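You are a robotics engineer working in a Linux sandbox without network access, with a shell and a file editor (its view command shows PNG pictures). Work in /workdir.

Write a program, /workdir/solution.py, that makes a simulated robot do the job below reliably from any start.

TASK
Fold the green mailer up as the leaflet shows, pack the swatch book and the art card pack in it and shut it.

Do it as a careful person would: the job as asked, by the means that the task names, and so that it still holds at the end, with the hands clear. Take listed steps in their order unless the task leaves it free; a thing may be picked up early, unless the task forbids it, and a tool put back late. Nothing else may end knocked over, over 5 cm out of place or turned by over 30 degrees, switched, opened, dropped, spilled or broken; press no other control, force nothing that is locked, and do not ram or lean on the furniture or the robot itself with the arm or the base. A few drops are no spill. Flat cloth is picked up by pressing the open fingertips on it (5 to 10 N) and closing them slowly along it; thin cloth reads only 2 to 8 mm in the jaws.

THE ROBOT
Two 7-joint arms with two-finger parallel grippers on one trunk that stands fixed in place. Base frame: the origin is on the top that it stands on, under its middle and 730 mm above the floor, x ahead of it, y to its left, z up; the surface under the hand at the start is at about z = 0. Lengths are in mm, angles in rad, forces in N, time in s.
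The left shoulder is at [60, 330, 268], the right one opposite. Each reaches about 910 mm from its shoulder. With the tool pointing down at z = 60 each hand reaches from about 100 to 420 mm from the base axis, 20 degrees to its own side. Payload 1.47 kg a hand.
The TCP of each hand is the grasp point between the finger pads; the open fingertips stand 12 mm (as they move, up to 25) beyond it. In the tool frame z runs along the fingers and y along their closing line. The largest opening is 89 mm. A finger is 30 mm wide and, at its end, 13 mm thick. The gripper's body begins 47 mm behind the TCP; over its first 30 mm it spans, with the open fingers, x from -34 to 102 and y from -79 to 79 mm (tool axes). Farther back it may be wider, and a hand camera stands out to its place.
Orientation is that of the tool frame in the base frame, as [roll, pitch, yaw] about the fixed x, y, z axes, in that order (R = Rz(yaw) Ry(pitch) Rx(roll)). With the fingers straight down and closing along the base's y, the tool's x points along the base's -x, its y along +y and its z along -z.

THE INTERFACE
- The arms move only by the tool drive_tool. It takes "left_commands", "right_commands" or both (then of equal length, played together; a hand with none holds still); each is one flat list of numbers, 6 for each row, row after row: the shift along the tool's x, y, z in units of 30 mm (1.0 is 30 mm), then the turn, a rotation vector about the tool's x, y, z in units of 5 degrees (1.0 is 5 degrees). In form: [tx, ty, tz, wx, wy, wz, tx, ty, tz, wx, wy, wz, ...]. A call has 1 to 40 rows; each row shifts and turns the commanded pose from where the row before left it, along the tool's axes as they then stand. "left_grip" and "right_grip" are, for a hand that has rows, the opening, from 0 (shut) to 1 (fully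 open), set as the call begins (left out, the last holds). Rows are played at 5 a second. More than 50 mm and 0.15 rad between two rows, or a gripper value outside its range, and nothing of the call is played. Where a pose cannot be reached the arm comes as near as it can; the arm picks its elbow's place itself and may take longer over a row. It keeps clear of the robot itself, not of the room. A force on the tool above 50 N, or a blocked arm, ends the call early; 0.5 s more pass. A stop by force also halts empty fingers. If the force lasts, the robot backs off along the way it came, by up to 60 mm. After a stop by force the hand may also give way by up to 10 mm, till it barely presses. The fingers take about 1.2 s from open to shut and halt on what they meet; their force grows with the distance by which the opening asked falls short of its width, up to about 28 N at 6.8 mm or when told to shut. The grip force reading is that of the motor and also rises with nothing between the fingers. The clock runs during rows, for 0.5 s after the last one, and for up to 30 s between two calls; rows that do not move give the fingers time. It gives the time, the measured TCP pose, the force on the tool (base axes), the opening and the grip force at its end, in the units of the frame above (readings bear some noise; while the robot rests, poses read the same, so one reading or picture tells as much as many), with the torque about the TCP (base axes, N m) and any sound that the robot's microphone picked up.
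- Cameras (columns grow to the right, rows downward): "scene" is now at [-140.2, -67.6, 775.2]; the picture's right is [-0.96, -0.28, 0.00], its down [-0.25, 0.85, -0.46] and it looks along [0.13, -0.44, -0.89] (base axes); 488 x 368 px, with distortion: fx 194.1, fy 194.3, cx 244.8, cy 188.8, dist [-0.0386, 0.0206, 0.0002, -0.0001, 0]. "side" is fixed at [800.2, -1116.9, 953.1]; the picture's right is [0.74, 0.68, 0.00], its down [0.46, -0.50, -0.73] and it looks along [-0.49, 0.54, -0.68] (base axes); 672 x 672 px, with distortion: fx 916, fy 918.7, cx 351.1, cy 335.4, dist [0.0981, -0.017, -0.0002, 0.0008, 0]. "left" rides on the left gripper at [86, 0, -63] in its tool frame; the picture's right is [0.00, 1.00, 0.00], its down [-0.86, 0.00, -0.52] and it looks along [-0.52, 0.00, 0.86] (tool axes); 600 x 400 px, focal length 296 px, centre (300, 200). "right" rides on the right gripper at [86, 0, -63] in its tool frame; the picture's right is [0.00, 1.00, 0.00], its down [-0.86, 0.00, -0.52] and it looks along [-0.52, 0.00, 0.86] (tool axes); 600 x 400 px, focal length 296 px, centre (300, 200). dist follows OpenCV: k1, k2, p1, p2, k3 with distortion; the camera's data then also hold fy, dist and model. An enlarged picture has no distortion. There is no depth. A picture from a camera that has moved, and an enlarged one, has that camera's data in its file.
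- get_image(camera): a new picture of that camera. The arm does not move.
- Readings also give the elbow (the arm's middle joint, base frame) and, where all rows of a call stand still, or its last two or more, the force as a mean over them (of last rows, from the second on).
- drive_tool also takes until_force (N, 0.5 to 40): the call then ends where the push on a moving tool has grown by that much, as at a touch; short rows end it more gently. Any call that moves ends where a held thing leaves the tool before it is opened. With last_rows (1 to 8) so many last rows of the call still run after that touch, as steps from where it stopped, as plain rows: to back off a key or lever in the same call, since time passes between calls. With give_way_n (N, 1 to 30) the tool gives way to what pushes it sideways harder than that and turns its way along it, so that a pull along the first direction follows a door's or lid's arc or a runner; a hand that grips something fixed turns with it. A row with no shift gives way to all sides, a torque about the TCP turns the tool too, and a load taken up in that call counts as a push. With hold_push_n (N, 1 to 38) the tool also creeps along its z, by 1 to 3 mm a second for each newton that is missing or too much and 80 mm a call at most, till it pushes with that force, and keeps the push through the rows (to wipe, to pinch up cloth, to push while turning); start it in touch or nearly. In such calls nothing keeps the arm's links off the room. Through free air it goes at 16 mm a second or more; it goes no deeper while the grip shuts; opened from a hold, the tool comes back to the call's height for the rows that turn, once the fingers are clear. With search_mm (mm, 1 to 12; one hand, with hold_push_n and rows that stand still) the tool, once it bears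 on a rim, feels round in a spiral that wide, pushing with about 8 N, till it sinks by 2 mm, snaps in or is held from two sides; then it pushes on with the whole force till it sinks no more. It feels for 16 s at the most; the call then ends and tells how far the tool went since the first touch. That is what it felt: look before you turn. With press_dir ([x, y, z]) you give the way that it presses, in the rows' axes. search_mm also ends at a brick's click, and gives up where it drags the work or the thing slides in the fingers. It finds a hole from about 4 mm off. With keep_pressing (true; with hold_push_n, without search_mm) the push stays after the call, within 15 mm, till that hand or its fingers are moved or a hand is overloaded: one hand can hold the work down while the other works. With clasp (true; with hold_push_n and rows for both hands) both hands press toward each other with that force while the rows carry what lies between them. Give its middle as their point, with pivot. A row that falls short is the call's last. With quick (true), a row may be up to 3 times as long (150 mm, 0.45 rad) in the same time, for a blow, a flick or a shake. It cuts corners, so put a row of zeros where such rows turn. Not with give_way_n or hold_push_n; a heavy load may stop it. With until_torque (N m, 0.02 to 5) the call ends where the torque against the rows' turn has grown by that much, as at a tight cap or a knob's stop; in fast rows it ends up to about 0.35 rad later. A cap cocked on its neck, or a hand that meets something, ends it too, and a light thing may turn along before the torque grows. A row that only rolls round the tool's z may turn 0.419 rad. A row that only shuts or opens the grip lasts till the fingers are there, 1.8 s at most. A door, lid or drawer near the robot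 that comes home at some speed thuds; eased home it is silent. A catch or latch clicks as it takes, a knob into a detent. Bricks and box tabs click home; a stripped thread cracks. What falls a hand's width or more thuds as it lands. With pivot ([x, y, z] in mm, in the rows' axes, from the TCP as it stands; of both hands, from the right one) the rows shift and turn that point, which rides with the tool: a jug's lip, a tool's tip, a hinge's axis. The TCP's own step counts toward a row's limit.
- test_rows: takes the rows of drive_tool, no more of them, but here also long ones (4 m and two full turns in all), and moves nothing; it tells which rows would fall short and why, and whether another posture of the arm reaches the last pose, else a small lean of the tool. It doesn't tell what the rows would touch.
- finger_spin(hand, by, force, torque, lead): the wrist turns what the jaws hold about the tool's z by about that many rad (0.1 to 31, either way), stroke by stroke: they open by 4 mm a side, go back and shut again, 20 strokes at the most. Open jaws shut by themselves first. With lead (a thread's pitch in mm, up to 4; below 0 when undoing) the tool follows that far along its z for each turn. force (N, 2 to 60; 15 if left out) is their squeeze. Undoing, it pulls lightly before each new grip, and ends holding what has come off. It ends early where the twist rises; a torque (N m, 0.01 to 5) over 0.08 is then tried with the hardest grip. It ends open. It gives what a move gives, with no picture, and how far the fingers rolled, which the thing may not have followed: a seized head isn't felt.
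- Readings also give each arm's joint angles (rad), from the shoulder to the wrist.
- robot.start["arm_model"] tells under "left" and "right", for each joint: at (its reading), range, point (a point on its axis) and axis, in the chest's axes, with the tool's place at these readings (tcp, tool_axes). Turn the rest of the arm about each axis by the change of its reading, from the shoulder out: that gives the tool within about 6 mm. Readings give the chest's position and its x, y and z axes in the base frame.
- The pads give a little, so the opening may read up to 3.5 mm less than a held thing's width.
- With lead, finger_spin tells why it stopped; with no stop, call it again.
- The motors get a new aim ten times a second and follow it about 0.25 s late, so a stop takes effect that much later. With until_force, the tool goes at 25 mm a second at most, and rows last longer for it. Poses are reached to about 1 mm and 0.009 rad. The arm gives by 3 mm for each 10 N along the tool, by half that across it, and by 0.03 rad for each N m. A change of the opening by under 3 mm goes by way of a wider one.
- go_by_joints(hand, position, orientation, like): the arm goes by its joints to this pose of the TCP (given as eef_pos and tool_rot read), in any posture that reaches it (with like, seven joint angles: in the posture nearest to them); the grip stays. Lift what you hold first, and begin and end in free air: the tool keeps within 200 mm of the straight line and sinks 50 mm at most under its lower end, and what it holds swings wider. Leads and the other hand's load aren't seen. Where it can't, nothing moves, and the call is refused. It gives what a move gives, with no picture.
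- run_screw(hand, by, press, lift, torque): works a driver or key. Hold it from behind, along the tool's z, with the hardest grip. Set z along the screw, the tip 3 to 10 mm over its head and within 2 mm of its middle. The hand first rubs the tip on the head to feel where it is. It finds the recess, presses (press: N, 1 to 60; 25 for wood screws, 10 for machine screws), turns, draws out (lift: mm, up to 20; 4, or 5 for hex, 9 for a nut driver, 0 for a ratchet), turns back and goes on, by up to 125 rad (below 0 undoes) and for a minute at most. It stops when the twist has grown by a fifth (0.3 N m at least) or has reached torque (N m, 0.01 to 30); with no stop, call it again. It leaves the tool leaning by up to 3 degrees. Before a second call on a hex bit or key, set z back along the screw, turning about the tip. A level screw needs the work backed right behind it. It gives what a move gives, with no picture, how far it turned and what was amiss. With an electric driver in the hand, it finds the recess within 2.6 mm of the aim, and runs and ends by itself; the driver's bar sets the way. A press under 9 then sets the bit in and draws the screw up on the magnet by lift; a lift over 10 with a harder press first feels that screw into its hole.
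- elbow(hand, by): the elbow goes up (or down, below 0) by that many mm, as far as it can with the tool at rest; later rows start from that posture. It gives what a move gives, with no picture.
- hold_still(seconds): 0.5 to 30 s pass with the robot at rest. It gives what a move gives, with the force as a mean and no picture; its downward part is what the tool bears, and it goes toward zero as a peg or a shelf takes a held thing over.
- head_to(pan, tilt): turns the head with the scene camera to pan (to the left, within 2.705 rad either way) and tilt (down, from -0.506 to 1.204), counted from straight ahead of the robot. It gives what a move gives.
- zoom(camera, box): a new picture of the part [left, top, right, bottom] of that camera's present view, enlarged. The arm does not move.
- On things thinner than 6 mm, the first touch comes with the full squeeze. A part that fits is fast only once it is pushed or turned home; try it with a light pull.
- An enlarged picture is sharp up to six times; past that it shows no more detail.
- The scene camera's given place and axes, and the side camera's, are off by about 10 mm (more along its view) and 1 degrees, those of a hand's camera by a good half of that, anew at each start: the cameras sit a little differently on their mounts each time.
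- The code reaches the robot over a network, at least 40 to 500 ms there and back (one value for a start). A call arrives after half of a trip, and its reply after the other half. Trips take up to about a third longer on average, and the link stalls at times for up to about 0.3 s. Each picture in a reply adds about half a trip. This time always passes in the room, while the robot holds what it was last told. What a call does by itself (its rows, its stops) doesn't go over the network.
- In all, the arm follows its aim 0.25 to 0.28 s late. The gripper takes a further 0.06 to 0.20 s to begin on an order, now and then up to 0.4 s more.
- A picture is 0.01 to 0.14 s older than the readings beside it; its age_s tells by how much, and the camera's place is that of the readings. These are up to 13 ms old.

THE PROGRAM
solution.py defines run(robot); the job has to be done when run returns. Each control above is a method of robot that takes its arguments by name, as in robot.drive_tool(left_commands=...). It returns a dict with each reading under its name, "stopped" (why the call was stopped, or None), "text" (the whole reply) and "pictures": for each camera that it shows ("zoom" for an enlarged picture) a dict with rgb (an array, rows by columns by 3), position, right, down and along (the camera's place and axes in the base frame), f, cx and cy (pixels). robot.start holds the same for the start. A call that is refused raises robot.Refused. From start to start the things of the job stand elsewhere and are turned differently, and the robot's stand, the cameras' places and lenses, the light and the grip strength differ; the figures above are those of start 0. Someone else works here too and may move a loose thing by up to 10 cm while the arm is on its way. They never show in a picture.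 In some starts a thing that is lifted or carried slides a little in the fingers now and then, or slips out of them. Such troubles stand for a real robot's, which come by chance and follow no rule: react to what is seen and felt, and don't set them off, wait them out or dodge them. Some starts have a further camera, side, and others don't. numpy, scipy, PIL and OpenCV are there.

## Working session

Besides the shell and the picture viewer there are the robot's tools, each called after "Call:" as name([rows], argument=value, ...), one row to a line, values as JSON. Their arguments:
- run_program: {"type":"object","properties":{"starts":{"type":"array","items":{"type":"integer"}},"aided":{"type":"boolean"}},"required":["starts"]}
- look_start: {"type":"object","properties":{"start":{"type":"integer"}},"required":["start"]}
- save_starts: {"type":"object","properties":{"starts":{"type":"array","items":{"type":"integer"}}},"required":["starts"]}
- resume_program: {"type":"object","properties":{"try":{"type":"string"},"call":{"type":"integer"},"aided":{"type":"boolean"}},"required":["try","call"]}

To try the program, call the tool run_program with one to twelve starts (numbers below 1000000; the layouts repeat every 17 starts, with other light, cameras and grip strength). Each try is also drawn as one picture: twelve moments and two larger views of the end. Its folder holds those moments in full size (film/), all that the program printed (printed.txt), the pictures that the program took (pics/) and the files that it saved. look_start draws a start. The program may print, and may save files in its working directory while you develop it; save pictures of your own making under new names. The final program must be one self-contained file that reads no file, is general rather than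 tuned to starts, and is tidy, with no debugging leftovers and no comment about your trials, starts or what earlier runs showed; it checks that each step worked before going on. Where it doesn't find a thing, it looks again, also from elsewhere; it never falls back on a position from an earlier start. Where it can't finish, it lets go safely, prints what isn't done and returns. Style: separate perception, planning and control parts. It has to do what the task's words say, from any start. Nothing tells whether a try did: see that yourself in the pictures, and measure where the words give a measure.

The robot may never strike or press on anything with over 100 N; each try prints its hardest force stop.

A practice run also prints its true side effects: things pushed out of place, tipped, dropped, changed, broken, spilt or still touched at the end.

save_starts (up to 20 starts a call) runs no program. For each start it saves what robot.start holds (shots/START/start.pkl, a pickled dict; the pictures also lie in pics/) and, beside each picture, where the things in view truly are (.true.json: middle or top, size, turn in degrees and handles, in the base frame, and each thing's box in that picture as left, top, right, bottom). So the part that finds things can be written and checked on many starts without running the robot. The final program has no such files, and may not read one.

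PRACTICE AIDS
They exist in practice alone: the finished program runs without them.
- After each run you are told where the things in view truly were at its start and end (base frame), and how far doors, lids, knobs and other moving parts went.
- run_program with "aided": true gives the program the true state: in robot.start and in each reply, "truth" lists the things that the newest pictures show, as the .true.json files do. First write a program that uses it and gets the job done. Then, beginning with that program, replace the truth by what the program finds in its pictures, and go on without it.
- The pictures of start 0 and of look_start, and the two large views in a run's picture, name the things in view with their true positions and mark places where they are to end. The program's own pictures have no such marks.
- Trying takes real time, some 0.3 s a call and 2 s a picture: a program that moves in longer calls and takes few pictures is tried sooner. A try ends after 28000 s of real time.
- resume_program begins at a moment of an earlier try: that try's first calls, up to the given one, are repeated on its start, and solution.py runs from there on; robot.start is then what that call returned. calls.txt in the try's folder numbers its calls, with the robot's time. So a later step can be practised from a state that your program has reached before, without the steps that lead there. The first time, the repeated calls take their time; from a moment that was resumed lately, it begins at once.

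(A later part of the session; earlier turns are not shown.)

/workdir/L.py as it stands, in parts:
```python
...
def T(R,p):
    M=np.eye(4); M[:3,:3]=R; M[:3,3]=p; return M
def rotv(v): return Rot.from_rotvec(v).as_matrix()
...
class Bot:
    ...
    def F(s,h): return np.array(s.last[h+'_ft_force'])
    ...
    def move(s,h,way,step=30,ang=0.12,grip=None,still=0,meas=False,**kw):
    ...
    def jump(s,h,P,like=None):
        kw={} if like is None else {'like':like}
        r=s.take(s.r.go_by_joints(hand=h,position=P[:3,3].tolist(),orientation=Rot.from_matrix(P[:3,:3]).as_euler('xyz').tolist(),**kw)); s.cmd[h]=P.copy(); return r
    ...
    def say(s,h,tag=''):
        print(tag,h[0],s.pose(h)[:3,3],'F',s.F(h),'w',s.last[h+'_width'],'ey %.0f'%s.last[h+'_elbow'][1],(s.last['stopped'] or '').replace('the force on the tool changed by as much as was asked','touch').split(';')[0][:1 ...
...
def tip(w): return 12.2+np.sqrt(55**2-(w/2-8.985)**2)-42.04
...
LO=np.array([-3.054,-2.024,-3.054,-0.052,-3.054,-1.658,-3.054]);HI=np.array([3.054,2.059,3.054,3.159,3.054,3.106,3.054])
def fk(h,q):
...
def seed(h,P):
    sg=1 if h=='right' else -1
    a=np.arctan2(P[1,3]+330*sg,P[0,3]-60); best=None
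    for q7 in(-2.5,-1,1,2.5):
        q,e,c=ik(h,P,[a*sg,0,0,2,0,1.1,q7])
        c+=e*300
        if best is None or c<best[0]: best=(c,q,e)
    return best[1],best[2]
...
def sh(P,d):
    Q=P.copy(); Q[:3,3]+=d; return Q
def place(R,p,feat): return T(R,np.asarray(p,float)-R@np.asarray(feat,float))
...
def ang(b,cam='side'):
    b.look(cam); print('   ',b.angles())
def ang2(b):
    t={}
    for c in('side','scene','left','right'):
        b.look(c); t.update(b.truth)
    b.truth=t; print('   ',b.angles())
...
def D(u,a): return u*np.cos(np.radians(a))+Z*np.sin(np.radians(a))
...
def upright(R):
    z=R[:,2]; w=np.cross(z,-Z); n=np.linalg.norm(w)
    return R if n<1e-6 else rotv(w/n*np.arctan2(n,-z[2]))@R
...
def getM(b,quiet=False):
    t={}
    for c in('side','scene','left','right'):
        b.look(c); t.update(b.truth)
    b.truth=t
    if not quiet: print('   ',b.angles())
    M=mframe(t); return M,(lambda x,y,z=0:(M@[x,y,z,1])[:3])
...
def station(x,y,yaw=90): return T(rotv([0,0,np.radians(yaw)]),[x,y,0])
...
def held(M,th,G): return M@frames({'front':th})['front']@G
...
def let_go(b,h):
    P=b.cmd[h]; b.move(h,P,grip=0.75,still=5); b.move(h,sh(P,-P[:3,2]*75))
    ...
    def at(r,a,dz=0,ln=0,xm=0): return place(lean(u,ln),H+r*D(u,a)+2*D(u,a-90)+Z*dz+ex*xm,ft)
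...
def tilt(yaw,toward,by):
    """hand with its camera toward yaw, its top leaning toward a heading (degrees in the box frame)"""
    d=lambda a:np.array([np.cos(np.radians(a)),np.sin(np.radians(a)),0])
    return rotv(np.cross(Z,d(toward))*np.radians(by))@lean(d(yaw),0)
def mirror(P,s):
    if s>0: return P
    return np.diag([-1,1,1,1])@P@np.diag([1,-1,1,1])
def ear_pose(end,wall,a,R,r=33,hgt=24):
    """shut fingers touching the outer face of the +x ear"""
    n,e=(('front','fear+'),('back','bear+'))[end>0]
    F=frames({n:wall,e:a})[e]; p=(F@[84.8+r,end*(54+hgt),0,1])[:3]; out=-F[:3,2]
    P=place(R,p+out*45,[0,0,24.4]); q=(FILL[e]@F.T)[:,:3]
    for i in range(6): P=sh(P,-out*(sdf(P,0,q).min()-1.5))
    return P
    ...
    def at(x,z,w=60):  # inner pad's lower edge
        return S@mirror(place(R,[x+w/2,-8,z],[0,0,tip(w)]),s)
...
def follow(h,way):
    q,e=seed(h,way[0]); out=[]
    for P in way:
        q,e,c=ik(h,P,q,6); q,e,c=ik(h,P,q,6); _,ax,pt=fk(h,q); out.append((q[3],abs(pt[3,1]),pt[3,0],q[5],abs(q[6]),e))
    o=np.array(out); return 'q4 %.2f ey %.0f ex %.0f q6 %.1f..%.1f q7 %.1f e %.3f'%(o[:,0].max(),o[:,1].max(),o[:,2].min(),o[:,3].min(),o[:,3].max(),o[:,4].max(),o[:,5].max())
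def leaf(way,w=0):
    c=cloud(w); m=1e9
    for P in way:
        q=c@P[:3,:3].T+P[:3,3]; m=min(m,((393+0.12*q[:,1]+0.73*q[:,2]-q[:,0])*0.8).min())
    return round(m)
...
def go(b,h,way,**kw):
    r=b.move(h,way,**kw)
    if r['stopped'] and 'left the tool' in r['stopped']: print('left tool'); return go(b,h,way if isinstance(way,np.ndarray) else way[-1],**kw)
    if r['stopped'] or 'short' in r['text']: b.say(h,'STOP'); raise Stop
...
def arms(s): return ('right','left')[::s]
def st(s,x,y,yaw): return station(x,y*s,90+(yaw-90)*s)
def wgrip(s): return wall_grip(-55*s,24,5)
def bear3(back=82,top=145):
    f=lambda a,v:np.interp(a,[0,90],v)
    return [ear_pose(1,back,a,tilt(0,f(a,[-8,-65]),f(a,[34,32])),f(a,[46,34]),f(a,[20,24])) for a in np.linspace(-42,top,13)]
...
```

```bash
cd /workdir && ls runs/045_start6 runs/045_start6/film runs/045_start6/pics | head -80; cat runs/045_start6/printed.txt | tail -30; cat tab.py; python3 tab.py
```

```text
runs/045_start6:
calls.txt
film
film.png
log.pkl
pics
printed.txt
solution.py

runs/045_start6/film:
00_283s.png
01_283s.png
02_298s.png
03_298s.png
04_298s.png
05_298s.png
06_302s.png
07_302s.png
08_302s.png
09_302s.png
10_303s.png
11_303s.png

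runs/045_start6/pics:
209_side.json
209_side.png
212_side.json
212_side.png
214_side.json
214_side.png
216_side.json
216_side.png
218_side.json
218_side.png
220_side.json
220_side.png
222_side.json
222_side.png
224_side.json
224_side.png
227_side.json
227_side.png
229_side.json
229_side.png
230_scene.json
230_scene.png
231_left.json
231_left.png
232_right.json
232_right.png
 l [247.2  56.1  46.8] F [-0.6 -3.3  3.9] w 16.7 ey 113 
    front=88 back=80 bear+=90 fear+=90 outer+=90 top+=60 inner+=113 ?tuck,bear-,wing-,inner- M=[223.0, -24.0, 2.0] 65.0 tilt 0
21 l [247.8  56.8  42.1] F [-2.9 -3.6  6. ] w 16.7 ey 109 
    front=88 back=80 bear+=90 fear+=90 outer+=90 top+=58 inner+=116 ?tuck,bear-,wing-,inner- M=[223.0, -25.0, 2.0] 64.0 tilt 0
18 l [247.9  56.7  41.1] F [-5.9 -1.4 14.2] w 16.5 ey 109 
    front=88 back=80 bear+=90 fear+=90 outer+=90 top+=60 inner+=115 ?tuck,bear-,wing-,inner- M=[223.0, -25.0, 2.0] 64.0 tilt 0
15 l [248.7  56.3  40.1] F [-6.2  0.2 19.5] w 16.5 ey 112 
    front=88 back=81 bear+=90 fear+=90 outer+=90 top+=63 inner+=112 ?tuck,bear-,wing-,inner- M=[223.0, -25.0, 2.0] 64.0 tilt 0
12 l [249.1  55.8  38.9] F [-7.2  1.7 25.5] w 16.5 ey 112 
    front=88 back=81 bear+=90 fear+=89 outer+=90 top+=71 inner+=104 ?tuck,bear-,wing-,inner- M=[223.0, -25.0, 2.0] 64.0 tilt 0
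 l [249.2  54.9  38.8] F [-6.8 -0.5 21.5] w 14.0 ey 112 
    front=88 back=82 bear+=90 fear+=90 outer+=90 top+=70 inner+=105 ?tuck,bear-,wing-,inner- M=[223.0, -25.0, 2.0] 64.0 tilt 0
 l [250.   56.3  38.7] F [-4.6  0.2 22.4] w 9.8 ey 113 
    front=88 back=82 bear+=90 fear+=90 outer+=90 top+=70 inner+=110 ?tuck,bear-,wing-,inner- M=[224.0, -25.0, 2.0] 65.0 tilt 0
    front=88 back=82 bear+=90 fear+=90 outer+=90 top+=76 inner+=103 ?tuck,bear-,wing-,inner- M=[223.0, -25.0, 2.0] 64.0 tilt 0
    front=88 back=82 bear+=90 fear+=90 outer+=90 top+=75 inner+=104 bear-=-13 ?lid,tuck,wing-,inner- M=[222.0, -26.0, 2.0] 65.0 tilt 0
import json,glob,pickle,numpy as np
for s in range(17):
    tr={}
    for f in glob.glob(f'shots/{s}/pics/*.true.json'):
        d=json.load(open(f))
        L=d if isinstance(d,list) else d.get('things',d)
        for t in L: tr[t['name']]=t
    st=pickle.load(open(f'shots/{s}/start.pkl','rb'))
    g=lambda n:(tr[n]['centre'][:2],tr[n]['yaw']) if n in tr else None
    print(s,'M',g('green mailer'),'sw',g('swatch book'),'pk',g('art card pack'),'lf',g('mailer leaflet') or [ (n,tr[n]['centre']) for n in tr if 'leaf' in n],'L',st['left_eef_pos'],'R',st['right_eef_pos'],[n for n in tr if 'mailer' not in n and n not in('swatch book','art card pack')])
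0 M ([239.0, -383.0], 114.0) sw ([101.0, -643.0], -60.0) pk ([17.0, -121.0], 112.0) lf ([-201.0, -443.0], 88.0) L [460.0, -52.0, 254.7] R [68.2, -730.4, 234.6] []
1 M ([318.0, -295.0], 88.0) sw ([184.0, -553.0], 160.0) pk ([190.0, 22.0], 139.0) lf ([-138.0, -410.0], 88.0) L [513.6, -5.2, 238.7] R [68.2, -730.3, 298.6] []
2 M ([247.0, -350.0], 86.0) sw ([134.0, -732.0], 7.0) pk ([139.0, -112.0], 8.0) lf [] L [460.2, -48.4, 212.6] R [68.1, -730.3, 269.9] []
3 M ([265.0, -272.0], 84.0) sw ([247.0, -612.0], -96.0) pk ([94.0, -49.0], 80.0) lf [] L [459.4, -56.2, 212.4] R [68.3, -730.3, 342.6] []
4 M ([75.0, -149.0], -166.0) sw ([200.0, -546.0], 40.0) pk ([144.0, 44.0], 12.0) lf [] L [462.1, -27.9, 285.9] R [68.3, -730.6, 273.2] []
5 M ([178.0, 62.0], 126.0) sw ([309.0, 343.0], -54.0) pk ([288.0, -306.0], -143.0) lf ([491.0, 12.0], -97.0) L [407.8, 219.0, 254.8] R [451.9, -99.8, 238.6] []
6 M ([265.0, -9.0], 92.0) sw ([246.0, -392.0], 88.0) pk ([262.0, 266.0], 38.0) lf [] L [384.9, 71.6, 289.4] R [391.5, -246.6, 329.9] []
7 M ([214.0, -49.0], 119.0) sw ([284.0, -487.0], -60.0) pk ([18.0, 129.0], 39.0) lf [('pan tray leaflet', [-206.0, -840.0, 393.0])] L [462.1, -24.4, 335.2] R [70.4, -730.4, 232.8] ['pan tray leaflet']
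8 M ([272.0, -361.0], 93.0) sw ([200.0, -623.0], 134.0) pk ([161.0, -152.0], -102.0) lf [] L [462.5, -20.4, 301.0] R [68.2, -730.3, 258.9] []
9 M ([256.0, -192.0], 78.0) sw ([104.0, -594.0], 49.0) pk ([38.0, 115.0], 46.0) lf [('pan tray leaflet', [-206.0, -940.0, 393.0]), ('easel leaflet', [-206.0, -940.0, 83.0])] L [459.7, -55.5, 257.0] R [68.4, -730.3, 271.8] ['pan tray leaflet', 'easel leaflet']
10 M ([250.0, -441.0], 83.0) sw ([116.0, -681.0], -51.0) pk ([86.0, -160.0], -85.0) lf [] L [462.1, -25.5, 290.3] R [68.2, -730.4, 304.2] []
11 M ([183.0, -136.0], 67.0) sw ([235.0, -498.0], -14.0) pk ([239.0, 204.0], -97.0) lf [] L [455.3, -83.5, 305.8] R [68.3, -730.5, 342.3] []
12 M ([204.0, -270.0], 84.0) sw ([77.0, -607.0], -6.0) pk ([120.0, 33.0], -43.0) lf [] L [456.3, -75.2, 275.6] R [68.3, -730.3, 282.5] []
13 M ([199.0, -258.0], 102.0) sw ([13.0, -612.0], -118.0) pk ([287.0, -50.0], -37.0) lf [] L [386.3, -64.3, 281.1] R [367.2, -520.7, 310.0] []
14 M ([238.0, -333.0], 89.0) sw ([101.0, -591.0], -56.0) pk ([282.0, 37.0], -168.0) lf [('easel leaflet', [-156.0, -990.0, 83.0])] L [462.8, -7.2, 299.5] R [68.3, -730.2, 305.1] ['easel leaflet']
15 M ([228.0, 437.0], 77.0) sw ([38.0, 677.0], -161.0) pk ([88.0, 101.0], 91.0) lf [] L [68.4, 730.4, 341.0] R [459.7, 54.0, 259.2] []
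16 M ([227.0, -238.0], 111.0) sw ([32.0, -529.0], 84.0) pk ([230.0, 24.0], -138.0) lf [] L [461.9, -27.8, 290.0] R [68.2, -730.4, 271.3] []
```

View /workdir/start0/pics/000_side.png

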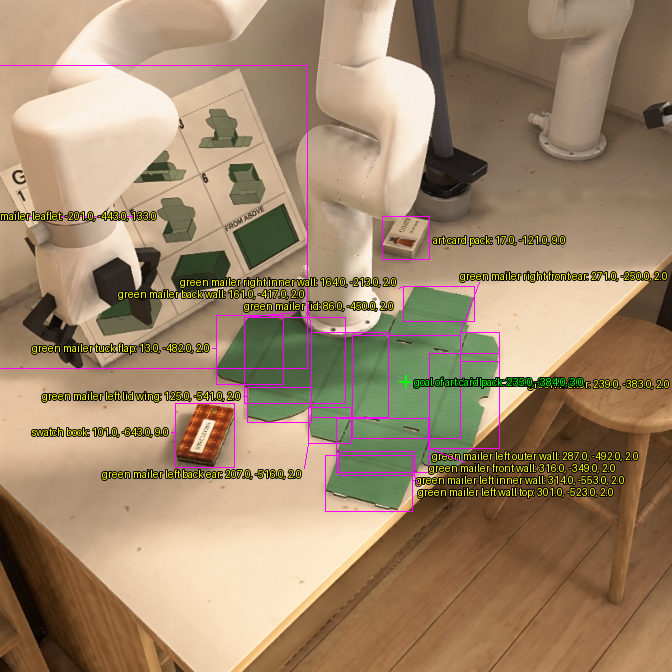

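```bash
cd /workdir && cat t4.py; cat ev.py; cat mont.py; cat dev.py; nproc; free -g
```

```text
from L import *
import pickle,glob
logs=[]
for f in sorted(glob.glob('runs/*/log.pkl')): logs+=pickle.load(open(f,'rb'))
print(len(logs))
def sim(h,q,rows,W=np.ones(7),k=0,qr=None):
    q=np.array(q,float); P=fk(h,q)[0]
    for r in rows:
        P=P@T(rotv(np.radians(r[3:]*5)),r[:3]*30)
        for it in range(4):
            Xx,ax,pt=fk(h,q); e=np.r_[(P[:3,3]-Xx[:3,3])/1000,Rot.from_matrix(P[:3,:3]@Xx[:3,:3].T).as_rotvec()]
            J=np.vstack([np.cross(ax,Xx[:3,3]-pt).T/1000,ax.T]); Ji=(J*W).T@np.linalg.inv((J*W)@J.T+1e-7*np.eye(6)); q=q+Ji@e
    return q
np.set_printoptions(precision=2)
for h,q0,P0,rows,q1,st_ in logs[:30]:
    if st_: continue
    q=sim(h,q0,rows); Xx,ax,pt=fk(h,q1); J=np.vstack([np.cross(ax,Xx[:3,3]-pt).T/1000,ax.T]); n=np.linalg.svd(J)[2][-1]; n*=np.sign(n[0])
    print(h[0],len(rows),np.array(q1),'d %.3f'%(n@(q1-q)),n)
from L import *
SH={'left':np.array([60,330.,268]),'right':np.array([60,-330.,268])}
def elbow_of(h,P):
    """in-plane elbow and wrist distance (approx)"""
    s=SH[h]; w7=P[:3,3]-P[:3,2]*246.8   # on tool axis at joint 6 height
    d=unit(np.r_[(w7-s)[:2],0]); k=d-P[:3,2]*(d@P[:3,2]); w=w7-76*unit(k)
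    L=np.linalg.norm(w-s); a,c=297.7,351.2
    e=(w-s)/L; x=(a*a-c*c+L*L)/(2*L); hh=np.sqrt(max(a*a-x*x,0)); n=unit(Z-e*e[2])
    return s+e*x+n*hh, L
_C={}
def body(q):
    m=np.minimum.reduce([np.hypot(q[:,0]-60,np.abs(q[:,1])-330)-63+np.maximum(q[:,2]-330,0),
        np.hypot(q[:,0]+np.maximum(q[:,2]-90,0)*0.2,q[:,1])-np.where(q[:,2]<100,48,22)+np.maximum(35-q[:,2],0)*9,
        np.linalg.norm(np.maximum(np.abs(q-[35,0,75])-[40,32,15],0),axis=1)])
    return m.min()
def leafq(q): return ((393+0.12*q[:,1]+0.73*q[:,2]-q[:,0])*0.8).min()
def hand(h,way,w=0):
    c=_C.setdefault(w,cloud(w)[::3]); o=[]
    for P in way:
        e,L=elbow_of(h,P); q=c@P[:3,:3].T+P[:3,3]; o.append((L,-abs(e[1]),e[0],body(q),leafq(q),q[:,2].min()))
    return np.array(o).min(0)
def blank(S,fold):
    F=frames(fold); q=np.vstack([(FILL[n][::4]@(S@F[n]).T)[:,:3] for n in PANELS])
    base=(FILL['base']@S.T)
    return np.array([body(q),leafq(q),q[:,0].min(),base[:,0].max(),np.abs(q[:,1]).max()])
def score(hs,bl):
    m=[]
    for o in hs: m+=[(o[0]-150)/1.5,400+o[1],o[2]+60,o[3]-40,(o[4]-10)*2]
    for o in bl: m+=[(o[0]-10)*2,(o[1]-5)*2,o[2]+20,(350-o[3])]
    return min(m)
def search(acts,folds_,xs=range(200,301,15),ys=range(-180,121,20),yaws=range(40,141,10),n=5):
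    out=[]
    for x in xs:
      for y in ys:
        for a in yaws:
            S=station(x,y,a); bl=[blank(S,f) for f in folds_]
            if score([],bl)<-10: continue
            hs=[hand(h,[S@P for P in way],w) for h,way,w in acts]; out.append((score(hs,bl),x,y,a,hs,bl))
    out.sort(key=lambda t:-t[0])
    for t in out[:n]: print('%.0f'%t[0],t[1:4],*[o.round(0) for o in t[4]+t[5]])
import sys
from PIL import Image, ImageDraw
def mont(files,out,cols=3,w=None):
    ims=[Image.open(f).convert('RGB') for f in files]
    if w: ims=[i.resize((w,int(i.height*w/i.width)),Image.LANCZOS) for i in ims]
    W=max(i.width for i in ims);H=max(i.height for i in ims)
    rows=(len(ims)+cols-1)//cols
    m=Image.new('RGB',(W*cols,H*rows))
    for k,i in enumerate(ims):
        m.paste(i,((k%cols)*W,(k//cols)*H)); ImageDraw.Draw(m).text(((k%cols)*W+3,(k//cols)*H+3),files[k].split('/')[-1],fill=(255,255,0))
    m.save(out)
if __name__=='__main__':
    mont(sys.argv[3:],'v/m.png',int(sys.argv[1]),int(sys.argv[2]) or None)
import numpy as np, json, cv2, glob
from PIL import Image, ImageDraw
def load(f):
    d=json.load(open(f.replace('.png','.json'))); d={k:(np.array(v) if isinstance(v,list) else v) for k,v in d.items()}
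    d['rgb']=np.array(Image.open(f).convert('RGB')); return d
def proj(p,P):
    q=np.asarray(P,float)-p['position']
    z=q@p['along']; x=q@p['right']/z; y=q@p['down']/z
    if p.get('dist') is not None:
        k1,k2,p1,p2,k3=p['dist']; r2=x*x+y*y; g=1+k1*r2+k2*r2*r2+k3*r2**3
        x,y=x*g+2*p1*x*y+p2*(r2+2*x*x), y*g+p1*(r2+2*y*y)+2*p2*x*y
    return np.stack([p['f']*x+p['cx'],p.get('fy',p['f'])*y+p['cy']],-1)
def rect(p,c,yaw,ext,s=3,z=3):
    a=np.radians(yaw); ex=np.array([np.cos(a),np.sin(a),0]); ey=np.array([-np.sin(a),np.cos(a),0])
    X,Y=np.meshgrid(np.arange(ext[0],ext[1],1/s),np.arange(ext[3],ext[2],-1/s))
    P=np.array([c[0],c[1],z])+X[...,None]*ex+Y[...,None]*ey
    uv=proj(p,P).astype(np.float32)-0.5
    return cv2.remap(p['rgb'],uv[...,0],uv[...,1],cv2.INTER_CUBIC)
def grid(im,ext,s,step=20):
    im=Image.fromarray(im); d=ImageDraw.Draw(im,'RGBA')
    for x in range(int(np.ceil(ext[0]/step))*step,ext[1],step):
        d.line([((x-ext[0])*s,0),((x-ext[0])*s,im.height)],fill=(255,255,255,50)); d.text(((x-ext[0])*s+2,2),str(x),fill=(255,0,0))
    for y in range(int(np.ceil(ext[2]/step))*step,ext[3],step):
        d.line([(0,(ext[3]-y)*s),(im.width,(ext[3]-y)*s)],fill=(255,255,255,50)); d.text((2,(ext[3]-y)*s),str(y),fill=(255,0,0))
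    return im
2
               total        used        free      shared  buff/cache   available
Mem:               3           0           3           0           0           3
Swap:              0           0           0
```

```bash
cd /workdir && cat > sw.py <<'EOF'
from L import *
def dense(way,step=25,ang=0.1):
    out=[way[0]]
    for A,B in zip(way,way[1:]):
        w=Rot.from_matrix(A[:3,:3].T@B[:3,:3]).as_rotvec(); d=B[:3,3]-A[:3,3]
        n=max(1,int(np.ceil(max(np.linalg.norm(d)/step,np.linalg.norm(w)/ang))))
        out+=[T(A[:3,:3]@rotv(w*i/n),A[:3,3]+d*i/n) for i in range(1,n+1)]
    return out
def jac(h,q):
    Xx,ax,pt=fk(h,q); return Xx,np.vstack([np.cross(ax,Xx[:3,3]-pt).T/1000,ax.T]),pt
def step(h,q,P,n=3):
    for it in range(n):
        Xx,J,pt=jac(h,q); e=np.r_[(P[:3,3]-Xx[:3,3])/1000,Rot.from_matrix(P[:3,:3]@Xx[:3,:3].T).as_rotvec()]
        q=q+J.T@np.linalg.solve(J@J.T+1e-7*np.eye(6),e)
    return q,pt
def sim(h,q,way):
    Q=[];E=[]
    for P in dense(way):
        q,pt=step(h,q,P); Q.append(q);E.append(pt[3])
    return np.array(Q),np.array(E)
def family(h,P,n=12,d=0.15):
    q0,e=seed(h,P); out=[q0]
    for sg in(1,-1):
        q=q0; prev=None
        for i in range(n):
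            nv=np.linalg.svd(jac(h,q)[1])[2][-1]; nv=nv*sg*np.sign(nv[0]) if prev is None else nv*np.sign(nv@prev); prev=nv
            q,pt=step(h,q+nv*d,P,4)
            if (q<LO).any() or (q>HI).any(): break
            out=out+[q] if sg>0 else [q]+out
    return out
def rep(h,way,every=2):
    for q in family(h,way[0])[::every]:
        Q,E=sim(h,q,way); sg=1 if h=='left' else -1
        print(np.round(q,1),'ey %.0f..%.0f ex %.0f..%.0f ez %.0f'%((E[:,1]*sg).min(),(E[:,1]*sg).max(),E[:,0].min(),E[:,0].max(),E[:,2].min()),'lim %.2f'%np.minimum(Q-LO,HI-Q).min(),'q6 %.1f..%.1f'%(Q[:,5].min(),Q[:,5].max()),'q4 %.2f'%Q[:,3].max(),'end ey %.0f'%(E[-1,1]*sg))
EOF
cat > t5.py <<'EOF'
from sw import *
s=1; S=st(1,222,-25,65); w=lambda P:S@mirror(P,s)
way=bear3(82,146); P=w(sh(way[0],X*35+Z*70))
def pre(h,P,z=130):
    s=np.array([60,330. if h=='left' else -330,0]); p=np.r_[P[:2,3],0]; d=p-s; r=np.linalg.norm(d)
    p=s+d*max(1,320/r); p[2]=max(z,P[2,3]); return [T(upright(P[:3,:3]),p),T(P[:3,:3],np.r_[P[:2,3],p[2]]),P]
W=pre('left',P)+[w(sh(way[0],X*20+Z*15))]+[w(P) for P in way]+[w(P) for P in way[::-1][:5]]+[w(sh(way[8],X*45+Z*50))]
print('bear'); rep('left',W)
way=[ear_pose(-1,80,a,tilt(0,-90,8)) for a in np.linspace(-15,146,12)]
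W=[w(sh(way[0],Z*70+X*10))]+[w(P) for P in way]; print('fear'); rep('left',W)
def ramp(a,out=0,ln=None):
    ln=np.interp(a,[15,45],[28,0]) if ln is None else ln
    R=rotv(X*np.radians(np.interp(a,[20,70],[0,12])))@tilt(-90,0,ln)
    return w(place(R,np.array([88.3+out,-4,1.5])+127*D(X,a),[0,13,24.4-26]))
W=pre('left',sh(ramp(15,45),Z*70))+[ramp(15,45)]+[ramp(a) for a in np.linspace(16,90,8)]; print('ramp'); rep('left',W)
for P in W[2:6]+[w(bear3()[0])]: print(P[:3,3],P[:3,2].round(2)*100)
EOF
python3 t5.py
```

```text
bear
[-0.1 -0.7  1.   2.7  0.7  1.   1.5] ey 270..321 ex -128..166 ez 498 lim 0.09 q6 0.8..1.3 q4 3.07 end ey 303
[ 0.  -0.6  0.9  2.7  0.6  0.9  1.6] ey 272..350 ex -120..156 ez 504 lim 0.08 q6 0.7..1.2 q4 3.08 end ey 303
[ 0.2 -0.5  0.8  2.7  0.4  0.9  1.7] ey 263..378 ex -111..148 ez 507 lim 0.07 q6 0.7..1.2 q4 3.09 end ey 302
[ 0.4 -0.4  0.6  2.7  0.3  0.8  1.8] ey 253..407 ex -101..139 ez 506 lim 0.05 q6 0.6..1.2 q4 3.11 end ey 302
[ 0.6 -0.4  0.4  2.7  0.2  0.8  1.9] ey 242..437 ex -89..130 ez 502 lim 0.04 q6 0.6..1.2 q4 3.12 end ey 301
[ 0.8 -0.4  0.2  2.7  0.1  0.8  2. ] ey 226..468 ex -76..116 ez 494 lim 0.02 q6 0.4..1.2 q4 3.13 end ey 300
[ 0.9 -0.4 -0.   2.7 -0.   0.8  2.1] ey 193..498 ex -63..107 ez 481 lim 0.01 q6 0.3..1.2 q4 3.15 end ey 295
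[ 1.1 -0.4 -0.2  2.7 -0.1  0.8  2.2] ey 308..526 ex -48..204 ez 464 lim 0.00 q6 0.3..1.2 q4 3.16 end ey 308
[ 1.3 -0.4 -0.4  2.7 -0.2  0.8  2.2] ey 328..552 ex -33..214 ez 443 lim -0.00 q6 0.3..1.2 q4 3.16 end ey 328
[ 1.5 -0.4 -0.6  2.7 -0.3  0.8  2.3] ey 356..575 ex -19..232 ez 418 lim 0.01 q6 0.3..1.1 q4 3.15 end ey 399
[ 1.7 -0.5 -0.8  2.7 -0.4  0.9  2.4] ey 384..594 ex -5..256 ez 389 lim 0.02 q6 0.3..1.2 q4 3.13 end ey 447
[ 1.8 -0.6 -0.9  2.7 -0.6  0.9  2.5] ey 411..609 ex 9..280 ez 358 lim 0.05 q6 0.4..1.2 q4 3.11 end ey 483
[ 2.  -0.7 -1.   2.7 -0.7  1.   2.6] ey 434..619 ex 20..298 ez 326 lim 0.07 q6 0.6..1.3 q4 3.09 end ey 508
fear
[-0.5  0.2  1.3  2.3 -0.1  0.9  2. ] ey 311..326 ex 141..209 ez 525 lim 0.63 q6 0.7..0.9 q4 2.53 end ey 311
[-0.3  0.1  1.1  2.3 -0.1  0.9  1.9] ey 300..313 ex 127..198 ez 531 lim 0.63 q6 0.7..0.9 q4 2.53 end ey 300
[-0.1  0.1  0.9  2.3 -0.   0.9  1.9] ey 289..299 ex 117..185 ez 536 lim 0.63 q6 0.7..0.9 q4 2.53 end ey 289
[0.1 0.1 0.6 2.3 0.  0.9 1.9] ey 282..292 ex 112..172 ez 540 lim 0.63 q6 0.7..0.9 q4 2.53 end ey 282
[0.3 0.1 0.4 2.3 0.  0.9 1.9] ey 270..289 ex 108..161 ez 542 lim 0.63 q6 0.7..0.9 q4 2.53 end ey 277
[0.5 0.1 0.2 2.3 0.  0.9 1.9] ey 260..286 ex 106..152 ez 543 lim 0.63 q6 0.7..0.9 q4 2.53 end ey 273
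[0.7 0.1 0.  2.3 0.1 0.9 1.8] ey 251..284 ex 103..143 ez 543 lim 0.63 q6 0.7..0.9 q4 2.53 end ey 270
[ 1.   0.1 -0.2  2.3  0.1  0.9  1.8] ey 242..282 ex 101..134 ez 543 lim 0.63 q6 0.7..0.9 q4 2.53 end ey 267
[ 1.2  0.1 -0.4  2.3  0.1  0.9  1.8] ey 232..279 ex 98..124 ez 542 lim 0.63 q6 0.7..0.9 q4 2.53 end ey 264
[ 1.4  0.1 -0.6  2.3  0.1  0.9  1.8] ey 221..276 ex 94..113 ez 540 lim 0.63 q6 0.7..0.9 q4 2.53 end ey 259
[ 1.6  0.1 -0.8  2.3  0.1  0.9  1.8] ey 208..271 ex 87..101 ez 536 lim 0.63 q6 0.7..0.9 q4 2.53 end ey 254
[ 1.8  0.1 -1.1  2.3  0.2  0.9  1.8] ey 194..264 ex 75..92 ez 531 lim 0.63 q6 0.7..0.9 q4 2.53 end ey 246
[ 2.   0.2 -1.3  2.3  0.2  0.9  1.7] ey 182..251 ex 59..80 ez 526 lim 0.64 q6 0.7..0.9 q4 2.52 end ey 233
ramp
[-0.7 -0.7  1.   2.7  0.7  1.  -0.6] ey 194..333 ex -45..123 ez 512 lim 0.40 q6 0.7..1.2 q4 2.76 end ey 213
[-0.5 -0.6  0.9  2.7  0.6  0.9 -0.5] ey 230..329 ex -34..123 ez 532 lim 0.39 q6 0.6..1.1 q4 2.77 end ey 251
[-0.3 -0.5  0.8  2.7  0.4  0.9 -0.4] ey 261..326 ex -24..122 ez 545 lim 0.38 q6 0.6..1.1 q4 2.78 end ey 278
[-0.2 -0.4  0.6  2.7  0.3  0.8 -0.3] ey 288..323 ex -15..122 ez 553 lim 0.38 q6 0.6..1.1 q4 2.78 end ey 295
[ 0.  -0.4  0.4  2.7  0.2  0.8 -0.2] ey 305..329 ex -7..122 ez 557 lim 0.37 q6 0.6..1.0 q4 2.79 end ey 305
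[ 0.2 -0.4  0.2  2.7  0.1  0.8 -0.1] ey 313..347 ex 1..122 ez 559 lim 0.37 q6 0.6..1.0 q4 2.79 end ey 313
[ 0.4 -0.4  0.   2.7  0.   0.8 -0. ] ey 315..367 ex 9..121 ez 559 lim 0.36 q6 0.6..1.0 q4 2.80 end ey 320
[ 0.6 -0.4 -0.2  2.7 -0.1  0.8  0. ] ey 312..391 ex 16..121 ez 557 lim 0.35 q6 0.6..1.0 q4 2.80 end ey 327
[ 0.8 -0.4 -0.4  2.7 -0.2  0.8  0.1] ey 300..423 ex 24..119 ez 549 lim 0.35 q6 0.5..1.0 q4 2.81 end ey 335
[ 1.  -0.4 -0.6  2.7 -0.3  0.8  0.2] ey 337..462 ex 33..129 ez 534 lim 0.34 q6 0.5..1.0 q4 2.82 end ey 337
[ 1.1 -0.5 -0.7  2.7 -0.4  0.9  0.3] ey 348..503 ex 43..138 ez 510 lim 0.34 q6 0.4..1.0 q4 2.82 end ey 348
[ 1.3 -0.6 -0.9  2.7 -0.6  0.9  0.4] ey 365..541 ex 53..143 ez 477 lim 0.35 q6 0.5..1.0 q4 2.81 end ey 365
[ 1.4 -0.7 -1.   2.7 -0.7  1.   0.5] ey 395..573 ex 62..154 ez 440 lim 0.38 q6 0.6..1.1 q4 2.78 end ey 395
[338.3 215.   96.9] [-20. -43. -88.]
[338.3 215.   26.9] [-20. -43. -88.]
[319.1 173.8  29.2] [-19. -41. -89.]
[315.9 167.2  52.9] [-15. -26. -95.]
[171.7 122.2  34.1] [-30. -47. -83.]
```

```bash
cd /workdir
cat > lib4.py <<'EOF'
def dense(way,step=25,ang=0.1):
    out=[way[0]]
    for A,B in zip(way,way[1:]):
        w=Rot.from_matrix(A[:3,:3].T@B[:3,:3]).as_rotvec(); d=B[:3,3]-A[:3,3]
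        n=max(1,int(np.ceil(max(np.linalg.norm(d)/step,np.linalg.norm(w)/ang))))
        out+=[T(A[:3,:3]@rotv(w*i/n),A[:3,3]+d*i/n) for i in range(1,n+1)]
    return out
def jac(h,q):
    Xx,ax,pt=fk(h,q); return Xx,np.vstack([np.cross(ax,Xx[:3,3]-pt).T/1000,ax.T]),pt
def qstep(h,q,P,n=2):
    for it in range(n):
        Xx,J,pt=jac(h,q); e=np.r_[(P[:3,3]-Xx[:3,3])/1000,Rot.from_matrix(P[:3,:3]@Xx[:3,:3].T).as_rotvec()]
        q=q+J.T@np.linalg.solve(J@J.T+1e-7*np.eye(6),e)
    return q,pt
def sim(h,q,way):
    Q=[];E=[]
    for P in dense(way,35,0.15):
        q,pt=qstep(h,q,P); Q.append(q);E.append(pt[3])
    return np.array(Q),np.array(E)
def family(h,P,n=10,d=0.2):
    q0,e=seed(h,P); out=[q0]
    for sg in(1,-1):
        q=q0; prev=None
        for i in range(n):
            nv=np.linalg.svd(jac(h,q)[1])[2][-1]; nv=nv*sg*np.sign(nv[0]) if prev is None else nv*np.sign(nv@prev); prev=nv
            q,pt=qstep(h,q+nv*d,P,4)
            if (q<LO).any() or (q>HI).any(): break
            out=out+[q] if sg>0 else [q]+out
    return out
def pscore(h,Q,E):
    sg=1 if h=='left' else -1; ey=E[:,1]*sg
    return min((410-ey.max())/100,(E[:,0].min()+90)/100,(ey.min()-130)/100,np.minimum(Q-LO,HI-Q).min()*3,(E[:,2].min()-380)/100,Q[:,5].min()*2)-0.02*abs(Q[0,2])
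def posture(h,way):
    best=max(((pscore(h,*sim(h,q,way)),q) for q in family(h,way[0])[::2]),key=lambda t:t[0])
    return best
def entry(h,P,z=130,via=None):
    s=np.array([60,330. if h=='left' else -330,0]); p=np.r_[P[:2,3] if via is None else via,0]; d=p-s; r=np.linalg.norm(d)
    p=s+d*max(1,320/r); p[2]=max(z,P[2,3]); return [T(upright(P[:3,:3]),p),T(P[:3,:3],np.r_[P[:2,3],p[2]]),P]
def enter(b,h,way,z=130,via=None):
    pre=entry(h,way[0],z,via); sc,q=posture(h,pre+way); print('posture',h,'%.2f'%sc,q)
    r=b.jump(h,pre[0],like=q.tolist()); go(b,h,pre[1:])
def shift(b,h,S0,S1,th,G):
    go(b,h,held(S1,th,G),step=15)
def ears4(b,s,S,hb=104,hf=80,top=146,bk=82):
    A,B=arms(s); G=wgrip(s); w=lambda P:S@mirror(P,s)
    go(b,A,held(S,hb,G),step=15); way=[w(P) for P in bear3(bk,top)]; ex=S[:3,0]*s; ang(b)
    fw=[w(ear_pose(-1,hf,a,tilt(0,-90,8))) for a in np.linspace(-15,top,12)]
    p1=[sh(way[0],ex*35+Z*70),sh(way[0],ex*20+Z*15)]+way; p2=way[::-1][:5]+[sh(way[8],ex*45+Z*50)]
    p3=[sh(fw[0],Z*70+ex*10)]+fw; p4=fw[::-1][:5]+[sh(fw[7],ex*25+Z*70)]
    enter(b,B,p1+p2+p3+p4); go(b,B,p1[1:3],grip=0)
    go(b,B,way[:6],step=12); b.say(B,'bear'); ang(b)
    go(b,B,way[6:],step=12); b.say(B,'bear'); ang(b)
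    go(b,B,p2,step=20); ang(b)
    go(b,A,held(S,hf,G),step=15)
    go(b,B,p3[:2]); go(b,B,fw[:-3],step=12); b.say(B,'fear'); ang(b); go(b,B,fw[-3:],step=8); b.say(B,'fear'); ang(b)
    go(b,B,p4,step=20); ang(b)
def ramp(a,out=0):
    R=rotv(X*np.radians(np.interp(a,[20,70],[0,12])))@tilt(-90,0,np.interp(a,[15,45],[28,0]))
    return place(R,np.array([88.3+out,-4,1.5])+127*D(X,a),[0,13,24.4-26])
def roller(x,z,o,ln=12,y=-4): return place(tilt(-90,-90,ln),[x+o/2,y,z],[0,0,tip(o)])
def side4(b,s,S,hw=88):
    A,B=arms(s); G=wgrip(s); w=lambda P:S@mirror(P,s); at=lambda *a:w(roller(*a))
    go(b,A,held(S,hw,G),step=15)
    up=[w(ramp(a)) for a in np.linspace(22,90,8)]
    enter(b,B,[sh(w(ramp(15,45)),Z*70),w(ramp(15,45))]+up+[at(72,104,60),at(44,67,60),at(77,20,16,35,26)],z=150); go(b,B,w(ramp(15,45)),grip=0)
    piv=np.array([-133.*s,0,0]); R=rotv(-Y*s*np.radians(7)); go(b,A,held(S@T(R,piv-R@piv),hw,G)); ang(b)
    go(b,B,w(ramp(16,0)),step=12); go(b,A,held(S,hw,G)); ang(b)
    go(b,B,up,step=12); b.say(B,'up'); ang(b)
    go(b,B,[at(115,104,0)]); go(b,B,[at(104,104,60)],grip=60/89,still=3); ang(b)
    go(b,B,[at(72,104,60),at(53,89,60),at(44,67,60)],step=10); b.say(B); ang(b)
    for x,z,o in((46,44,56),(56,28,42),(68,20,27)):
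        go(b,B,at(x,z,o),grip=o/89,step=6,still=3); b.say(B,(x,z)); ang(b)
    lock(b,s,S)
def lock(b,s,S):
    A,B=arms(s); at=lambda x,z,o: S@mirror(roller(x,z,o,35,26),s)
    go(b,B,at(66,32,30),step=6,grip=30/89)
    go(b,B,at(77,26,16),grip=16/89,step=6,still=3); b.say(B); ang(b)
    for z in(21,18,15,12,9,6):
        go(b,B,at(77,z,16),step=2); b.say(B,z)
        if b.F(B)[2]>23: break
    ang(b); P=at(79,z,12); go(b,B,P,grip=11/89,step=2,still=3); b.say(B); ang(b)
    go(b,B,P,grip=0,step=2,still=3); b.say(B); ang(b)
    P=at(70,z+3,30); go(b,B,P,grip=30/89,still=3); ang(b); go(b,B,sh(P,-P[:3,2]*90)); ang2(b)
EOF
echo 'cat lib0.py lib1.py model.py lib2.py lib3.py lib4.py > L.py; cat L.py exp.py > solution.py' > mk
cat > exp.py <<'EOF'
def job(b):
    S=station(222,25,90)
    go(b,'left',T(b.cmd['left'][:3,:3],[330,250,200]))
    go(b,'right',held(S,86,wgrip(1)),step=15); let_go(b,'right'); go(b,'right',sh(b.cmd['right'],[60,-200,60]))
    M,W=getM(b); G=wgrip(-1); P=held(M,86,G); up=-P[:3,2]
    S1=st(-1,222,-25,52); S2=st(-1,222,-25,68)
    enter(b,'left',[sh(P,up*70),P,held(S1,88,G),held(S2,88,G)])
    b.move('left',b.cmd['left'],grip=0.6,still=3); go(b,'left',P); b.move('left',P,grip=0,still=6); b.say('left','grip')
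    ears4(b,-1,S1,86,86)
EOF
sh mk; cat > t5.py <<'EOF'
from L import *
import time
for yaw in (45,52,58,65):
  for x,y in((222,-25),(222,-50),(240,-25)):
    s=1;S=st(1,x,y,yaw); w=lambda P:S@mirror(P,s);way=[w(P) for P in bear3(82,146)]; ex=S[:3,0]*s
    fw=[w(ear_pose(-1,80,a,tilt(0,-90,8))) for a in np.linspace(-15,146,12)]
    p1=[sh(way[0],ex*35+Z*70),sh(way[0],ex*20+Z*15)]+way; p2=way[::-1][:5]+[sh(way[8],ex*45+Z*50)]
    p3=[sh(fw[0],Z*70+ex*10)]+fw
    W=entry('left',p1[0])+p1+p2+p3; t=time.time(); sc,q=posture('left',W); Q,E=sim('left',q,W); print(yaw,x,y,'%.2f'%sc,q,E.min(0),E.max(0),'q4 %.2f'%Q[:,3].max(),leaf(W),'%.1f'%(time.time()-t))
EOF
python3 t5.py
```

```text
45 222 -25 0.69 [ 0.2 -0.4  0.5  2.7  0.3  0.8  1.3] [-19.8 234.2 527. ] [176.9 337.9 565.6] q4 2.79 2 0.7
45 222 -50 0.69 [ 0.3 -0.4  0.5  2.7  0.3  0.8  1.4] [-20.1 219.4 519.7] [181.  339.7 565.5] q4 2.76 0 0.7
45 240 -25 0.70 [ 0.2 -0.4  0.5  2.7  0.3  0.8  1.3] [-19.4 232.7 522.1] [187.7 329.9 565.5] q4 2.74 -12 0.9
52 222 -25 0.51 [ 0.3 -0.4  0.5  2.7  0.3  0.8  1.5] [-33.1 239.6 532.9] [163.9 358.3 565.6] q4 2.89 2 0.7
52 222 -50 0.48 [ 0.4 -0.4  0.5  2.7  0.3  0.8  1.6] [-25.6 224.6 526.2] [167.7 361.1 565.6] q4 2.85 0 0.8
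52 240 -25 0.63 [ 0.2 -0.4  0.5  2.7  0.3  0.8  1.4] [-24.8 237.9 528.2] [175.  346.  565.4] q4 2.84 -12 0.7
58 222 -25 0.25 [ 0.4 -0.4  0.5  2.7  0.3  0.8  1.7] [-60.1 243.1 534.9] [151.6 384.4 565.7] q4 2.98 4 0.8
58 222 -50 0.26 [ 0.2 -0.5  0.7  2.7  0.4  0.9  1.6] [-62.1 243.7 530.7] [170.3 354.8 565.3] q4 2.94 2 0.8
58 240 -25 0.41 [ 0.3 -0.4  0.5  2.7  0.3  0.8  1.6] [-43.  241.4 533.4] [163.1 367.9 565.6] q4 2.92 -10 1.0
65 222 -25 -0.14 [ 0.4 -0.4  0.5  2.7  0.3  0.8  1.9] [-99.1 246.5 501.8] [137.4 422.9 565.4] q4 3.11 9 0.8
65 222 -50 -0.06 [ 0.3 -0.5  0.8  2.7  0.4  0.9  1.8] [-94.8 247.5 514.6] [156.4 391.9 565.6] q4 3.05 7 0.9
65 240 -25 0.07 [ 0.4 -0.4  0.5  2.7  0.3  0.8  1.8] [-80.2 244.6 520.6] [148.7 401.7 565.6] q4 3.05 -5 0.7
```

Call:
resume_program(try="045_start6", call=195, aided=true)

```text
start 6: the program ran to its end; ended at 357 s after 33 calls; force stops 0; side effects: mailer front is still touched; picture: runs/046_start6/film.png
truly, at the start (base frame, mm): green mailer middle [265.0, -9.0, 2.0], turned 92.0 degrees; swatch book middle [246.0, -392.0, 9.0], turned 88.0 degrees; green mailer inside top [261.0, -9.0, 3.0], turned 92.0 degrees; art card pack middle [262.0, 266.0, 9.0], turned 38.0 degrees; green mailer right front ear middle [344.0, 104.0, 2.0], turned to -0.0 degrees (shut 90.0, open 0.0); green mailer front wall middle [349.0, -5.0, 2.0], turned to -0.0 degrees (shut 90.0, open 0.0); green mailer right outer wall middle [260.0, 110.0, 2.0], turned to -0.0 degrees (shut 90.0, open 0.0); green mailer right wall top middle [259.0, 144.0, 2.0], turned to 0.0 degrees (shut 90.0, open 0.0); green mailer right inner wall middle [257.0, 177.0, 2.0], turned to 0.0 degrees (shut 90.0, open 0.0); green mailer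 left front ear middle [353.0, -114.0, 2.0], turned to -0.0 degrees (shut 90.0, open 0.0); green mailer left inner wall middle [273.0, -195.0, 2.0], turned to 0.0 degrees (shut 90.0, open 0.0); green mailer right back ear middle [178.0, 96.0, 2.0], turned to 0.0 degrees (shut 90.0, open 0.0); green mailer left wall top middle [272.0, -161.0, 2.0], turned to 0.0 degrees (shut 90.0, open 0.0); green mailer back wall middle [181.0, -12.0, 2.0], turned to -0.0 degrees (shut 90.0, open 0.0); green mailer left outer wall middle [271.0, -128.0, 2.0], turned to -0.0 degrees (shut 90.0, open 0.0); green mailer left back ear middle [187.0, -121.0, 2.0], turned to 0.0 degrees (shut 90.0, open 0.0)
truly, at the end (base frame, mm): green mailer middle [224.0, 24.0, 2.0], turned 128.0 degrees; swatch book middle [246.0, -392.0, 9.0], turned 88.0 degrees; green mailer inside top [220.0, 21.0, 4.0], turned 128.0 degrees; art card pack middle [262.0, 266.0, 9.0], turned 38.0 degrees; green mailer right front ear middle [197.0, 111.0, 34.0], turned to 89.5 degrees (shut 90.0, open 0.0); green mailer front wall middle [268.0, 58.0, 33.0], turned to 85.4 degrees (shut 90.0, open 0.0); green mailer right inner wall middle [173.0, 88.0, 35.0], turned to 106.4 degrees (shut 90.0, open 0.0); green mailer right wall top middle [171.0, 90.0, 64.0], turned to 72.6 degrees (shut 90.0, open 0.0); green mailer right outer wall middle [169.0, 93.0, 33.0], turned to 89.8 degrees (shut 90.0, open 0.0); green mailer left lid wing middle [234.0, -95.0, 115.0], turned to -3.8 degrees (shut 90.0, open 0.0); green mailer left front ear middle [307.0, -28.0, 33.0], turned to 72.5 degrees (shut 90.0, open 0.0); green mailer left back ear middle [253.0, -68.0, 33.0], turned to 76.5 degrees (shut 90.0, open 0.0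); green mailer left outer wall middle [297.0, -70.0, 2.0], turned to 0.6 degrees (shut 90.0, open 0.0); green mailer left wall top middle [318.0, -97.0, 3.0], turned to 1.1 degrees (shut 90.0, open 0.0); green mailer back wall middle [179.0, -11.0, 32.0], turned to 85.4 degrees (shut 90.0, open 0.0); green mailer left inner wall middle [338.0, -123.0, 4.0], turned to 1.1 degrees (shut 90.0, open 0.0)
truly, parts that move: green mailer right front ear turns from 90 (shut) to 0 (open) degrees: -0 at the start, -0 to 89.5 on the way, 89.5 at the end; green mailer front wall turns from 90 (shut) to 0 (open) degrees: -0 at the start, -0 to 88.5 on the way, 85.4 at the end; green mailer right outer wall turns from 90 (shut) to 0 (open) degrees: -0 at the start, -0 to 90 on the way, 89.8 at the end; green mailer right wall top turns from 90 (shut) to 0 (open) degrees: 0 at the start, 0 to 75.7 on the way, 72.6 at the end; green mailer right inner wall turns from 90 (shut) to 0 (open) degrees: 0 at the start, 0 to 116 on the way, 106.4 at the end; green mailer left front ear turns from 90 (shut) to 0 (open) degrees: -0 at the start, -1 to 138.1 on the way, 72.5 at the end; green mailer left inner wall turns from 90 (shut) to 0 (open) degrees: 0 at the start, 0 to 1.2 on the way, 1.1 at the end; green mailer right back ear turns from 90 (shut) to 0 (open) degrees: 0 at the start, 0 to 90.2 on the way, 89.5 at the end
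    front=86 bear+=90 fear+=90 outer+=90 top+=74 inner+=105 bear-=-13 ?back,lid,tuck M=[221.0, 25.0, 2.0] 90.0 tilt 0
posture left 0.60 [ 0.3 -0.4  0.5  2.7  0.3  0.8  2.2]
grip l [279.3  80.1  48.9] F [-0.8  0.7  0.9] w 2.7 ey 301 
    front=85 back=82 fear+=90 outer+=90 top+=73 inner+=106 ?bear+,bear-,top-,inner- M=[223.0, 24.0, 2.0] 128.0 tilt 1
posture right 0.51 [ 0.3 -0.4  0.5  2.7  0.3  0.8  1.5]
bear r [ 274.5 -114.3   43.3] F [-0.9 -1.4 -0.7] w 0.2 ey -288 
    front=85 back=86 fear+=90 outer+=90 top+=73 inner+=106 bear-=32 wing-=-4 ?lid,tuck,bear+,wing+ M=[224.0, 24.0, 2.0] 128.0 tilt 1
bear r [254.8 -39.   50.1] F [1.2 0.4 0.7] w 0.2 ey -246 
    front=85 back=86 fear+=90 outer+=90 top+=73 inner+=106 bear-=146 wing-=-4 ?tuck,bear+,wing+,inner- M=[223.0, 23.0, 2.0] 128.0 tilt 1
    front=85 back=86 fear+=90 outer+=90 top+=73 inner+=106 bear-=76 wing-=-4 ?lid,tuck,bear+,wing+ M=[223.0, 24.0, 2.0] 128.0 tilt 1
fear r [300.3 -37.9  54. ] F [ 1.7 -0.8 -0.2] w 0.2 ey -269 
    front=85 back=86 fear+=90 outer+=90 top+=73 inner+=106 bear-=76 fear-=102 wing-=-4 ?lid,tuck,bear+,wing+ M=[223.0, 24.0, 2.0] 128.0 tilt 1
fear r [281.2 -18.3  52.2] F [-0.5 -3.   1.8] w 0.2 ey -264 
    front=86 back=86 fear+=90 outer+=90 top+=73 inner+=106 bear-=76 fear-=138 wing-=-4 ?tuck,bear+,wing+,inner- M=[224.0, 25.0, 2.0] 129.0 tilt 0
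    front=85 back=85 fear+=90 outer+=90 top+=73 inner+=106 bear-=76 fear-=72 wing-=-4 ?lid,tuck,bear+,wing+ M=[224.0, 24.0, 2.0] 128.0 tilt 1
```

```bash
cd /workdir && tail -3 runs/046_start6/calls.txt; cat > exp.py <<'EOF'
def job(b):
    S2=st(-1,222,-25,68)
    side4(b,-1,S2)
EOF
sh mk
```

```text
226 353.6 s get_image
227 356.2 s drive_tool
228 356.5 s get_image
```

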